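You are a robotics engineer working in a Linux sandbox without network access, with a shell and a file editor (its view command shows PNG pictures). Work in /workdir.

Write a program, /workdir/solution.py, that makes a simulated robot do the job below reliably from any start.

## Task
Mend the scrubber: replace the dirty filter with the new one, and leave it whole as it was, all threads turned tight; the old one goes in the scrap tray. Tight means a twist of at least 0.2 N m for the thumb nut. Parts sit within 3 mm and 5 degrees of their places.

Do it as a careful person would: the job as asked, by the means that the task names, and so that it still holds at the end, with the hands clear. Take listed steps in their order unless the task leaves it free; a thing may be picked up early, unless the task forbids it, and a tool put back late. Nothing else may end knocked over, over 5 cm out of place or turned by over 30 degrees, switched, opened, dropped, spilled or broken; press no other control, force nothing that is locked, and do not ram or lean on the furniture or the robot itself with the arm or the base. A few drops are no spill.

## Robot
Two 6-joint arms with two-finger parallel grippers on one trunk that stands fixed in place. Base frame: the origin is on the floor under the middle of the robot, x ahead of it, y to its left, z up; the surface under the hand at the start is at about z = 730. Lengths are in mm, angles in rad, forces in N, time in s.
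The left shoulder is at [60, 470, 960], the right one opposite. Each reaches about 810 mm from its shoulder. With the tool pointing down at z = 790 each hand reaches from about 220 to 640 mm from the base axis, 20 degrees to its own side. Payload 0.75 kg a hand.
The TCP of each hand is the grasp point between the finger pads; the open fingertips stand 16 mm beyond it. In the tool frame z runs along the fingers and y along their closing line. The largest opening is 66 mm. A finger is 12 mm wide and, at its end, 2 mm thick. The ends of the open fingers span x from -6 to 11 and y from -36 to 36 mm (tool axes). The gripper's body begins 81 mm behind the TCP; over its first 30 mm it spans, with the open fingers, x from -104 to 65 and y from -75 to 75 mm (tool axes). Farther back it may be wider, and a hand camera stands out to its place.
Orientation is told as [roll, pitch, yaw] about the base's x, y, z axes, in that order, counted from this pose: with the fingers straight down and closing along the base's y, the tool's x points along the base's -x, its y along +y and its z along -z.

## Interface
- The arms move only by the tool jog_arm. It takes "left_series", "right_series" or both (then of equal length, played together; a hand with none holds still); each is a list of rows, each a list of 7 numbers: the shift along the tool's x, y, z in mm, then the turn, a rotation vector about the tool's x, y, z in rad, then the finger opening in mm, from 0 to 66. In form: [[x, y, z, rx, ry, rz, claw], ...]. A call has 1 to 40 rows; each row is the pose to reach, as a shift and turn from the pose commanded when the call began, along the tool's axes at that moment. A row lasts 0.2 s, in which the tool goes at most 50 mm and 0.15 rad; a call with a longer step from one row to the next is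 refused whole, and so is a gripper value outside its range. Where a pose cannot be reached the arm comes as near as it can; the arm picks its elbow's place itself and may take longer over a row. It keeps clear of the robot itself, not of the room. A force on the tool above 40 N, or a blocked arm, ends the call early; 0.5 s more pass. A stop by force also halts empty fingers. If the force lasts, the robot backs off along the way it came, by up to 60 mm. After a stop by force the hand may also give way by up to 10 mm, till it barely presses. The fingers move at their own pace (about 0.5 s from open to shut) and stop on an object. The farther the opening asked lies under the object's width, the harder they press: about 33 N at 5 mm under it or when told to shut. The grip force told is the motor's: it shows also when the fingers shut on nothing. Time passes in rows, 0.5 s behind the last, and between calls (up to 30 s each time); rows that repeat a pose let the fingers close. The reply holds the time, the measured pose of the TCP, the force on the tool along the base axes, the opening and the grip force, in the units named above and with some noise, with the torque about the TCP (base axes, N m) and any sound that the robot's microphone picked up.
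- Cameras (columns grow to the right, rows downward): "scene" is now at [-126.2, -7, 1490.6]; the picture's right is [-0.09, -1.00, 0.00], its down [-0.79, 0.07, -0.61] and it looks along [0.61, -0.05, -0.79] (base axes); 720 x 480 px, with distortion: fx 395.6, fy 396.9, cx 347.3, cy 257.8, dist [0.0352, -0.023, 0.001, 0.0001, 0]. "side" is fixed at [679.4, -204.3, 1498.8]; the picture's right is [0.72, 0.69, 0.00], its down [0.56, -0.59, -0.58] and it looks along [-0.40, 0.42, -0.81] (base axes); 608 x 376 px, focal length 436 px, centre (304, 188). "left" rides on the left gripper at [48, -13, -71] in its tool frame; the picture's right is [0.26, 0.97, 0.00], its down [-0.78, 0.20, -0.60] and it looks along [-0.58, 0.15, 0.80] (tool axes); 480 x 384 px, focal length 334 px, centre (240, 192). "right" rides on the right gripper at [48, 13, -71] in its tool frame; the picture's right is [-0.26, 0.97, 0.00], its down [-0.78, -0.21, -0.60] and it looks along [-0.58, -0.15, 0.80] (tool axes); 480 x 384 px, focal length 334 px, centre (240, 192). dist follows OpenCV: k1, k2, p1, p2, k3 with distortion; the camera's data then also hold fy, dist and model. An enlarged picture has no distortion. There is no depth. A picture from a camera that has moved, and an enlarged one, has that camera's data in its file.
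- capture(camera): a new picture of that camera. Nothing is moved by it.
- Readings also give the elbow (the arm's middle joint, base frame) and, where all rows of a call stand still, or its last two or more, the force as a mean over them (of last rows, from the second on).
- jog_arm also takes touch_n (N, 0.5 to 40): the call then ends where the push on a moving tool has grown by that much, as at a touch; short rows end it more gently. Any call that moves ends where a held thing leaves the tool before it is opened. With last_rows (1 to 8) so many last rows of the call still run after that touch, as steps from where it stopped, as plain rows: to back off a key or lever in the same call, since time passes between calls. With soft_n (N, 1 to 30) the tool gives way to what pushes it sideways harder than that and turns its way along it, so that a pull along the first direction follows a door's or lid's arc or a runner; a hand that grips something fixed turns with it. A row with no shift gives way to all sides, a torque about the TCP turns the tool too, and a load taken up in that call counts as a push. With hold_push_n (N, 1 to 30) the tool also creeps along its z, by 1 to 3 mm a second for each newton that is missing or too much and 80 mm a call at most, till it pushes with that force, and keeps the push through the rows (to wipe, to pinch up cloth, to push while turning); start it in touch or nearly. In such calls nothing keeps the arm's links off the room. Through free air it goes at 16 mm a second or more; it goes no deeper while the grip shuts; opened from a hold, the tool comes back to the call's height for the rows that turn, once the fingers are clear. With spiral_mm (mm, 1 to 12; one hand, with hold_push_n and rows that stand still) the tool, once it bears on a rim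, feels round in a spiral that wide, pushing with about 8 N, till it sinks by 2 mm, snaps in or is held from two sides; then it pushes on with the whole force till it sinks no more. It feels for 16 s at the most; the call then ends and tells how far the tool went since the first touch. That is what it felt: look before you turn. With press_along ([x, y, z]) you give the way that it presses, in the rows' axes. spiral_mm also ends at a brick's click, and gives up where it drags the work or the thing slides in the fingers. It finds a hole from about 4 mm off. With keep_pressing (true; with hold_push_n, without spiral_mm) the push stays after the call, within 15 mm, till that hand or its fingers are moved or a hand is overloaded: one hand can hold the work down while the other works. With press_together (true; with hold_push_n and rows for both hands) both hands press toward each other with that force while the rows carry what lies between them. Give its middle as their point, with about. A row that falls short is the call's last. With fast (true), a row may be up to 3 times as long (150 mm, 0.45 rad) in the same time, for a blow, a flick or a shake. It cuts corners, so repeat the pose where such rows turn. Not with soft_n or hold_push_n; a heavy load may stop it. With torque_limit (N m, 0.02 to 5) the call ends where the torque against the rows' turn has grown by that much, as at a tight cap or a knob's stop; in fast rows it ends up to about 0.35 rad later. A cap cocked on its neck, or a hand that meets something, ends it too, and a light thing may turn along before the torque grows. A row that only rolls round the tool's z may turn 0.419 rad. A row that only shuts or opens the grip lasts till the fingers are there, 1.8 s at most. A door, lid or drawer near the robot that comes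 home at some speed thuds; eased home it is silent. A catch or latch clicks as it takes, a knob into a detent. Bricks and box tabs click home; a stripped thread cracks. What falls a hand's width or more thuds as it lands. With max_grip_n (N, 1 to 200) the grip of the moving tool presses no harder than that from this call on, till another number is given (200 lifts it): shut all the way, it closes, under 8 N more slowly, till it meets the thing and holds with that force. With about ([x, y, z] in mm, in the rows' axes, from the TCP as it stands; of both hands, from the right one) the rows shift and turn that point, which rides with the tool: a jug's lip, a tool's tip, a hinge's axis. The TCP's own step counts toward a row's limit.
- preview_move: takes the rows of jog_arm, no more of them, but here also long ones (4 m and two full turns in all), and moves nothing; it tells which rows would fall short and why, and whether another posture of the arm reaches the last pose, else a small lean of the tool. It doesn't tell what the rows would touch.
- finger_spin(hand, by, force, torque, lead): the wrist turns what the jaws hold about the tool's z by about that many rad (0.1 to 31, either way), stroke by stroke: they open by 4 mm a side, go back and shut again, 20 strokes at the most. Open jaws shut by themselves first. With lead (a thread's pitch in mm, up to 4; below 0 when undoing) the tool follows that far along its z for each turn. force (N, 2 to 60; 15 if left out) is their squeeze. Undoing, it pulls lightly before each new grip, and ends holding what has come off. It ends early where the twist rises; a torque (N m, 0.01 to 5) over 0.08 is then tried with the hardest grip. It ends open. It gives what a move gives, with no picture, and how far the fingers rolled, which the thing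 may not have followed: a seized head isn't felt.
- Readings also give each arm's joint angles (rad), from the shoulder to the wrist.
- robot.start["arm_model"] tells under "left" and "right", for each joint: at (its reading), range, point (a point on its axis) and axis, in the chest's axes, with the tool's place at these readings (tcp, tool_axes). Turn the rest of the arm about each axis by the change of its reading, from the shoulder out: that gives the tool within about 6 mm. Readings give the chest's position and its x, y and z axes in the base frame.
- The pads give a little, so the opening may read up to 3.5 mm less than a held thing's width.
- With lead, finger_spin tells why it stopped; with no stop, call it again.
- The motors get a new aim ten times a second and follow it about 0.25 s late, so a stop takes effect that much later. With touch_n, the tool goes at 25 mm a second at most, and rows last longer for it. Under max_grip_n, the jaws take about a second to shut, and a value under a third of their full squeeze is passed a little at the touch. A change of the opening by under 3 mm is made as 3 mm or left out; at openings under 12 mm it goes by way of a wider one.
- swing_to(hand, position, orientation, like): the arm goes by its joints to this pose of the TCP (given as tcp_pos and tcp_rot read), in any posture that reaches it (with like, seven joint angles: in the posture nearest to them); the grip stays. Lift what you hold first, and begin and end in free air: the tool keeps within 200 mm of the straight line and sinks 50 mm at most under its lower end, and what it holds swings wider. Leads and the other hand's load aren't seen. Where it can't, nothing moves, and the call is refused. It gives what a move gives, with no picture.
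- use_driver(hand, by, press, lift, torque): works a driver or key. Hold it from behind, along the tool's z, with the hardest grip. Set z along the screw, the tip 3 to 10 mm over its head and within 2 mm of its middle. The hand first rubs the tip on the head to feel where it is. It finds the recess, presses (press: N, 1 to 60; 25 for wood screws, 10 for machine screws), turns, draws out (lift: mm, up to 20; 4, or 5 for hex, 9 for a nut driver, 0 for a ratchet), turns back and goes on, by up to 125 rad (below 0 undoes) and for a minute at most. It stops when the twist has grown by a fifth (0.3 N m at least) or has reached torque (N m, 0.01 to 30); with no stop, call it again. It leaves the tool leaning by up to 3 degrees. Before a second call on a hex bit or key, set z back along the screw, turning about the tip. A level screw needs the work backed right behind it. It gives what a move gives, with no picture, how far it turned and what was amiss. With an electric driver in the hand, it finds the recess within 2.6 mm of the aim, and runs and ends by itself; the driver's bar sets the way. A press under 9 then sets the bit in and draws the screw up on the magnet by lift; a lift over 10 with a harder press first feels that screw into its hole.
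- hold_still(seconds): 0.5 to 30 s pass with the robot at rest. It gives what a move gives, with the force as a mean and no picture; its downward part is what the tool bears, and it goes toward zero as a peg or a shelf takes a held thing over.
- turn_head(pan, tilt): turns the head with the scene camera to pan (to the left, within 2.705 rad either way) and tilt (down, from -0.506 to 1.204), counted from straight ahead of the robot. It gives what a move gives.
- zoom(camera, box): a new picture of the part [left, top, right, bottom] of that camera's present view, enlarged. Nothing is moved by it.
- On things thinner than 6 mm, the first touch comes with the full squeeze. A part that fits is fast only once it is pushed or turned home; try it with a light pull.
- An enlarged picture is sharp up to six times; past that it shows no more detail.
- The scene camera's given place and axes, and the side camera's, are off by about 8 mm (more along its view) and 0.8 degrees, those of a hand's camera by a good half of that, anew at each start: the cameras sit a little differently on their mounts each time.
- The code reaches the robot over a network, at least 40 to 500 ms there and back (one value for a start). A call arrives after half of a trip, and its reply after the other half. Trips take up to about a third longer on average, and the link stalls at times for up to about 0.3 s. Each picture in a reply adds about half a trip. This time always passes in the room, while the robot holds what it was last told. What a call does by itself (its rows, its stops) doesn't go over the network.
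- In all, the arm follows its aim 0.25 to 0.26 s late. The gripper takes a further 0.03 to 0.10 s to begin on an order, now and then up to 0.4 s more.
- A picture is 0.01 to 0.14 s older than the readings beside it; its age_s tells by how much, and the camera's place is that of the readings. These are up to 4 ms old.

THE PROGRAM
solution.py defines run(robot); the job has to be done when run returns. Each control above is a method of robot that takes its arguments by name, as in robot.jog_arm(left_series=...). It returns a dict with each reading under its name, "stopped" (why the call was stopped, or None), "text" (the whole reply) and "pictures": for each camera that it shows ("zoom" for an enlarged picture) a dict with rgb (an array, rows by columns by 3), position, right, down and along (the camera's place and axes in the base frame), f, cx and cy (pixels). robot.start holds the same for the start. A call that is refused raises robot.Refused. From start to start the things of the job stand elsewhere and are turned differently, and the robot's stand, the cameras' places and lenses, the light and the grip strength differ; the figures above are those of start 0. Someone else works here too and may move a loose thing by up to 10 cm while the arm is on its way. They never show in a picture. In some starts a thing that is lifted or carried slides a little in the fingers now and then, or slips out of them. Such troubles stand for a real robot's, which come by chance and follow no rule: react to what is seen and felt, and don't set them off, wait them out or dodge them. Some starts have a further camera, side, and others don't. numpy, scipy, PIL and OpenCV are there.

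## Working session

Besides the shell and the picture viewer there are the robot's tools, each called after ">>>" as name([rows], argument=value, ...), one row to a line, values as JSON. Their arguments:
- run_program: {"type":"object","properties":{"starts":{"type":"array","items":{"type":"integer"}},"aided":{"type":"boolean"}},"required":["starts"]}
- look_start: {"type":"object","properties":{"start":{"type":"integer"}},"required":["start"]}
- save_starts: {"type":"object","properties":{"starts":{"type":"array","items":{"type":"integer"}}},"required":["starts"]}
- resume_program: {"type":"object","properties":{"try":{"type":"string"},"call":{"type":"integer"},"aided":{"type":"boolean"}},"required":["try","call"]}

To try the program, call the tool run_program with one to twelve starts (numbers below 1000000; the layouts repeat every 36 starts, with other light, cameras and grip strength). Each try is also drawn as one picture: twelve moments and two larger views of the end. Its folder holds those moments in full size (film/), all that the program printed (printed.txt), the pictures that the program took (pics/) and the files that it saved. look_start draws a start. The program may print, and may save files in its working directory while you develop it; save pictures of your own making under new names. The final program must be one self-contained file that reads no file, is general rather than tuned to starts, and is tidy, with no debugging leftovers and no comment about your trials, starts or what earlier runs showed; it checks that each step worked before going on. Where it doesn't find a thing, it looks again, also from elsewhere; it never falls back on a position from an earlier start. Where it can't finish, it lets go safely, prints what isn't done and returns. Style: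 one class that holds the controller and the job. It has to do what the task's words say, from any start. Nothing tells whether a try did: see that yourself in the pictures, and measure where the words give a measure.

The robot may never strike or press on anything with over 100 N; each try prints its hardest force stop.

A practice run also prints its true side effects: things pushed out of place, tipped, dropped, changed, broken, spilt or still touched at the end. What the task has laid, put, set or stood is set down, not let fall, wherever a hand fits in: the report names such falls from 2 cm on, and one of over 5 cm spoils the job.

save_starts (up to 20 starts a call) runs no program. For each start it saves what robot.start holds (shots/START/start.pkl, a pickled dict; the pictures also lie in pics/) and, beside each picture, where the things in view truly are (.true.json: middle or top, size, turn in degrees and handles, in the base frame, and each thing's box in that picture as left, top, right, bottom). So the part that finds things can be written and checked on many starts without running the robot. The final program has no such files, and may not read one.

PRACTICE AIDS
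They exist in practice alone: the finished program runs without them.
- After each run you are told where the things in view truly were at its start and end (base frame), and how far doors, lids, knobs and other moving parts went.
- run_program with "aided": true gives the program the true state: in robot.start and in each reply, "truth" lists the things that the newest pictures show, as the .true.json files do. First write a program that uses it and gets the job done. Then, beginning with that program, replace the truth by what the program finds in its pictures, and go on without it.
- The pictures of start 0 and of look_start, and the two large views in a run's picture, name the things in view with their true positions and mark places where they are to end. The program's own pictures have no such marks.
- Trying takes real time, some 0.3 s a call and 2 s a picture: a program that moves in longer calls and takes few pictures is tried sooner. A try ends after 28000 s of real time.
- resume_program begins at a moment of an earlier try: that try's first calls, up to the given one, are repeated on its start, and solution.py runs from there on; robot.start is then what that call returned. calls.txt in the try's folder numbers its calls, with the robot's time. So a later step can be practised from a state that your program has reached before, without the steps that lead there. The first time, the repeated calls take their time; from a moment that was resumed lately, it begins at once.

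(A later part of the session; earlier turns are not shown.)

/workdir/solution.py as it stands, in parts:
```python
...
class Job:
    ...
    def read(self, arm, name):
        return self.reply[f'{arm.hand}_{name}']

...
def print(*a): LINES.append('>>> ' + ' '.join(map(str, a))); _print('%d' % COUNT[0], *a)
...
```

```bash
cd /workdir; cp dev/v11/final.py solution.py; md5sum solution.py dev/v11/final.py; wc -l solution.py; cat dev/mkfinal.sh; ls dev dev/v11; ls
```

```text
b3f1fb7cbc3c0aab4a83f8707a7868e4  solution.py
b3f1fb7cbc3c0aab4a83f8707a7868e4  dev/v11/final.py
1633 solution.py
#!/bin/bash
cd /workdir/dev; cat head.py see.py cat.py ctl.py eye.py job.py tail.py > ../solution.py; python -c "import ast;ast.parse(open('../solution.py').read())"; md5sum ../solution.py; wc ../solution.py
dev:
an1.py
an2.py
an3.py
an4.py
an5.py
an6.py
an7.py
base.py
c2.py
c3.py
cat.py
col.py
creep.py
ctl.py
dbg.py
devmain.py
e1.py
e10.py
e11.py
e12.py
e2.py
e3.py
e4.py
e5.py
e6.py
e7.py
e8.py
e9.py
ecc.py
ed.py
eye.py
fing.py
head.py
job.py
kin.py
lib.py
m.py
mk.sh
mkfinal.sh
old
p1.py
r.py
raw.py
see.py
sheet.py
st.py
st2.py
t1.py
t10.py
t11.py
t12.py
t13.py
t14.py
t15.py
t16.py
t17.py
t18.py
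t19.py
t2.py
t20.py
t21.py
t22.py
t23.py
t24.py
t25.py
t26.py
t27.py
t3.py
t4.py
t5.py
t6.py
t7.py
t8.py
t9.py
tail.py
tr.sh
tw.py
v1
v10
v11
v2
v3
v4
v5
v6
v7
v8
v9
vis.py
x1.py
x2.py
zs.py

dev/v11:
cat.py
ctl.py
devmain.py
eye.py
final.py
job.py
see.py
dev
pics
runs
shots
solution.py
start0
```

```bash
cd /workdir; python -c "import ast;ast.parse(open('solution.py').read());print('parses')"; grep -nE "open\(|imwrite|imread|pickle|truth|\.save\(|np\.load|DEBUG|dbg|TODO|os\.|start [0-9]|trial|earlier run" solution.py; echo ---; grep -nE "^(class|def|import|from) " solution.py; echo ---; sed -n 1,40p solution.py; echo ...; tail -60 solution.py; ls runs | tail -8
```

```text
parses
---
8:from types import SimpleNamespace
10:import cv2
11:import numpy as np
12:from scipy.optimize import lsq_linear
13:from scipy.spatial.transform import Rotation
16:def turn(vector):
20:def turn_of(matrix):
24:def frame(rotation=np.eye(3), position=(0, 0, 0)):
30:def apply(pose, points):
37:def level(yaw, position=(0, 0, 0)):
41:def shift(x=0.0, y=0.0, z=0.0):
45:def hanging(yaw, position=(0, 0, 0)):
50:def yaw_of(pose):
54:def tilt_of(pose):
58:def wrapped(angle, period=2 * np.pi):
62:def misfit(goal, pose):
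67:def surprise(error, weight):
71:def nudged(pose, step):
75:def camera_of(picture):
80:def pixels(picture, points):
86:def ring(x, a, b, r, z, step=2.0):
100:def hidden(solids, edges, eye):
111:def outline(shape, eye):
124:def in_view(picture, uv, margin=3):
133:def edge_gaps(picture, pose, edges, reach):
158:def refine(picture, pose, edges, guess, spread, reaches=(6, 4, 3, 2, 2, 1.5)):
175:def edge_field(picture, blur):
187:def rate(picture, field, rotations, positions, edges):
201:def anneal(picture, pose, edges, spread, seed, count=1200):
222:def locate(picture, guess, shape, spread, enough=0.0):
237:def beyond(points, x, a, b, r):
243:def grid(a, b, step):
249:def likeness(tones, tone, slack):
253:def tones_on(picture, plane, half_sides):
266:def has_colour(picture, pose, thing):
275:def coloured_spots(picture, plane, half_sides, thing, count=4):
312:def disc(r, x=0):
316:def catalogue():
348:def quarters_of(pose):
353:def lying(thing, quarters):
360:def telltale_merit(picture, pose, thing):
367:def agreement(pictures, nut, pose):
386:def at_height(thing, pose, eye, z):
392:def skin(thing):
405:def finger_corners(gap, side, back):
411:def hand_points(gap):
418:def finger_edges(gap):
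428:def camera_mount(picture, told, gap):
447:class Job:
1632:def run(robot):
---
"""Replaces the scrubber's dirty filter with the new one.

The left hand unscrews both thumb nuts, lifts the fan and the cartridge off the studs, lays the dirty filter in the scrap
tray, stacks the new filter, the cartridge and the fan, and turns both nuts tight. The right hand fetches what lies out of
the left one's reach. Things are found by their colours and measured by their edges. Each sight of the scrubber also
teaches the errors of the arm that looks at it. Lengths are in mm and angles in rad.
"""
from types import SimpleNamespace

import cv2
import numpy as np
from scipy.optimize import lsq_linear
from scipy.spatial.transform import Rotation


def turn(vector):
    return Rotation.from_rotvec(vector).as_matrix()


def turn_of(matrix):
    return Rotation.from_matrix(matrix).as_rotvec()


def frame(rotation=np.eye(3), position=(0, 0, 0)):
    pose = np.eye(4)
    pose[:3, :3], pose[:3, 3] = rotation, position
    return pose


def apply(pose, points):
    return np.asarray(points) @ pose[:3, :3].T + pose[:3, 3]


inv = np.linalg.inv


def level(yaw, position=(0, 0, 0)):
    return frame(turn([0, 0, yaw]), position)


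...
        return [('find the scrubber', self.prepare),
                ('take off the left nut', lambda: self.set_aside(self.take(left))),
                ('take off the right nut', lambda: self.set_aside(self.take(right))),
                ('take off the fan', lambda: self.set_aside(self.take(self.fan))),
                ('take off the cartridge', lambda: self.set_aside(self.take(self.cartridge))),
                ('lay the dirty filter in the scrap tray', lambda: self.scrap(self.take(self.old))),
                ('fit the new filter', lambda: self.put_on(self.take_to_fit(self.new))),
                ('fit the cartridge', lambda: self.put_on(self.take_to_fit(self.cartridge))),
                ('fit the fan', lambda: self.put_on(self.take_to_fit(self.fan))),
                ('tighten the left nut', lambda: self.fasten(left, -STUD)),
                ('tighten the right nut', lambda: self.fasten(right, STUD)),
                ('check the work', self.finish)]

    def back_off(self):
        """Lifts the hands off the work; those without a load first let go of what they grip."""
        for arm in self.arms:
            if self.tool(arm)[2, 3] < self.state[26] + 135:
                if not arm.load and self.read(arm, 'finger_gap') > 20:
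                    self.grip(arm, arm.opening)
                self.move(arm, shift(z=40) @ self.tool(arm), pace=4)

    def attempt(self, step):
        for tries in range(8):
            try:
                if tries:
                    self.back_off()
                    if self.scrubber.pose is not None and self.fan in self.layers:
                        self.expect(self.sight_again(), 'the scrubber is not seen on its seat')
                return step()
            except InterruptedError as trouble:
                print(f'Trying again: {trouble}.')
        raise RuntimeError('it went wrong too often')

    def empty_hands(self):
        for arm in self.arms:
            if arm.load:
                self.set_down(arm, self.free_place(arm, []), anyway=True)

    def give_up(self):
        """Sets down what the hands hold and takes them out of the way."""
        for action in (self.back_off, self.empty_hands, self.rest_both):
            try:
                action()
            except Exception as trouble:
                print(f'While letting go: {trouble}.')

    def run(self):
        steps = self.steps()
        for index, (_, step) in enumerate(steps):
            try:
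                self.attempt(step)
            except Exception as trouble:
                self.give_up()
                print(f'Stopped because {trouble}. Not done: {"; ".join(name for name, _ in steps[index:])}.')
                return
        print('The scrubber has its new filter, both nuts are tight and the dirty filter lies in the scrap tray.')


def run(robot):
    Job(robot).run()
036_start5018
036_start5019
036_start5020
036_start5021
036_start5022
036_start5023
036_start5024
037_start5019
```

```bash
cd /workdir; diff <(cd dev; cat head.py see.py cat.py ctl.py eye.py job.py tail.py) solution.py; ls runs/*035* | head -40
```

```text
309,310c309
< FRICTION = 0.045  # N m: what the last joint adds to each twist that is read
< FIRM, TIGHT = 0.15, 0.2 + FRICTION
---
> FIRM, TIGHT = 0.15, 0.2 + 0.045  # N m, with the friction of the last joint
1018c1017
<             if merit > 0.43 and z > -6 and all(np.hypot(x - other.stud, y) > 15 for other in self.nuts if other.stud):
---
>             if merit > 0.48 and z > -6 and all(np.hypot(x - other.stud, y) > 15 for other in self.nuts if other.stud):
1447,1448c1446,1447
<         Before each attempt, a touch beside the hole tells how deep the nut sits in the fingers. A nut that does not sink is
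<         turned back before it is lifted, for its thread may have caught all the same.
---
>         A touch beside the hole tells how deep the nut sits in the fingers. A nut that does not sink is turned back before
>         it is lifted, for its thread may have caught all the same.
1466,1475d1464
<         def gauge():
<             self.dab(arm, goal(tip, 5.3j), 10, 0.1)
<             measure(2)
<             touched = 2.7 < abs(self.shift_on_studs(arm) - x) < 8 and abs(self.height_on_studs(arm) - tip) < 4
<             if touched:
<                 eye = self.tool(arm) @ self.mount(arm)
<                 arm.held = inv(self.tool(arm)) @ at_height(nut, self.load_pose(arm), eye, self.on_stack(z=tip)[2, 3])
<             self.lift(arm, self.tool(arm)[2, 3] + 8)
<             return touched
< 
1480,1482c1469,1475
<         for aside in np.r_[0, 0, 0, 0.7 * DABS[:5]]:
<             if not gauge():
<                 continue
---
>         self.dab(arm, goal(tip, 4j), 10, 0.1)
>         measure(2)
>         self.expect(abs(self.height_on_studs(arm) - tip) < 4, f'the {nut.name} did not meet its stud')
>         eye = self.tool(arm) @ self.mount(arm)
>         arm.held = inv(self.tool(arm)) @ at_height(nut, self.load_pose(arm), eye, self.on_stack(z=tip)[2, 3])
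>         for aside in np.r_[0, 0, 0.7 * DABS[:5]]:
>             self.lift(arm, self.tool(arm)[2, 3] + 8)
1495d1487
<             self.lift(arm, self.tool(arm)[2, 3] + 8)
1532d1523
<                 print(f'The {nut.name} took a twist of {twists[-1] - FRICTION:.2f} N m.')
runs/035_start5004:
calls.txt
film
film.png
pics
printed.txt
solution.py

runs/035_start5005:
calls.txt
film
film.png
pics
printed.txt
solution.py

runs/035_start5006:
calls.txt
film
film.png
pics
printed.txt
solution.py

runs/035_start5007:
calls.txt
film
film.png
pics
printed.txt
solution.py

runs/035_start5008:
calls.txt
film
film.png
pics
printed.txt
solution.py
```

```bash
cd /workdir; md5sum solution.py runs/035_*/solution.py | awk '{print $1}' | sort | uniq -c; for d in runs/035_*; do echo "== $d"; cat $d/printed.txt; done
```

```text
     13 b3f1fb7cbc3c0aab4a83f8707a7868e4
== runs/035_start5004
The scrubber has its new filter, both nuts are tight and the dirty filter lies in the scrap tray.
== runs/035_start5005
Trying again: the left nut is no longer where it was.
Trying again: the right nut slipped out of the hand.
The scrubber has its new filter, both nuts are tight and the dirty filter lies in the scrap tray.
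== runs/035_start5006
Trying again: the fan slipped out of the hand.
Trying again: the left nut is no longer where it was.
The scrubber has its new filter, both nuts are tight and the dirty filter lies in the scrap tray.
== runs/035_start5007
Trying again: the left hand was stopped.
Trying again: the cartridge is no longer where it was.
The scrubber has its new filter, both nuts are tight and the dirty filter lies in the scrap tray.
== runs/035_start5008
The scrubber has its new filter, both nuts are tight and the dirty filter lies in the scrap tray.
== runs/035_start5009
The scrubber has its new filter, both nuts are tight and the dirty filter lies in the scrap tray.
== runs/035_start5010
Trying again: the scrubber has shifted.
Trying again: the right nut has slid in the fingers.
Trying again: the scrubber has shifted.
The scrubber has its new filter, both nuts are tight and the dirty filter lies in the scrap tray.
== runs/035_start5011
Trying again: the scrubber has shifted.
Trying again: the left hand was stopped.
The scrubber has its new filter, both nuts are tight and the dirty filter lies in the scrap tray.
== runs/035_start5012
The scrubber has its new filter, both nuts are tight and the dirty filter lies in the scrap tray.
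== runs/035_start5013
Trying again: the cartridge is no longer where it was.
The scrubber has its new filter, both nuts are tight and the dirty filter lies in the scrap tray.
== runs/035_start5014
The scrubber has its new filter, both nuts are tight and the dirty filter lies in the scrap tray.
== runs/035_start5015
Trying again: the fan slipped out of the hand.
Trying again: the cartridge slipped out of the hand.
The scrubber has its new filter, both nuts are tight and the dirty filter lies in the scrap tray.
```

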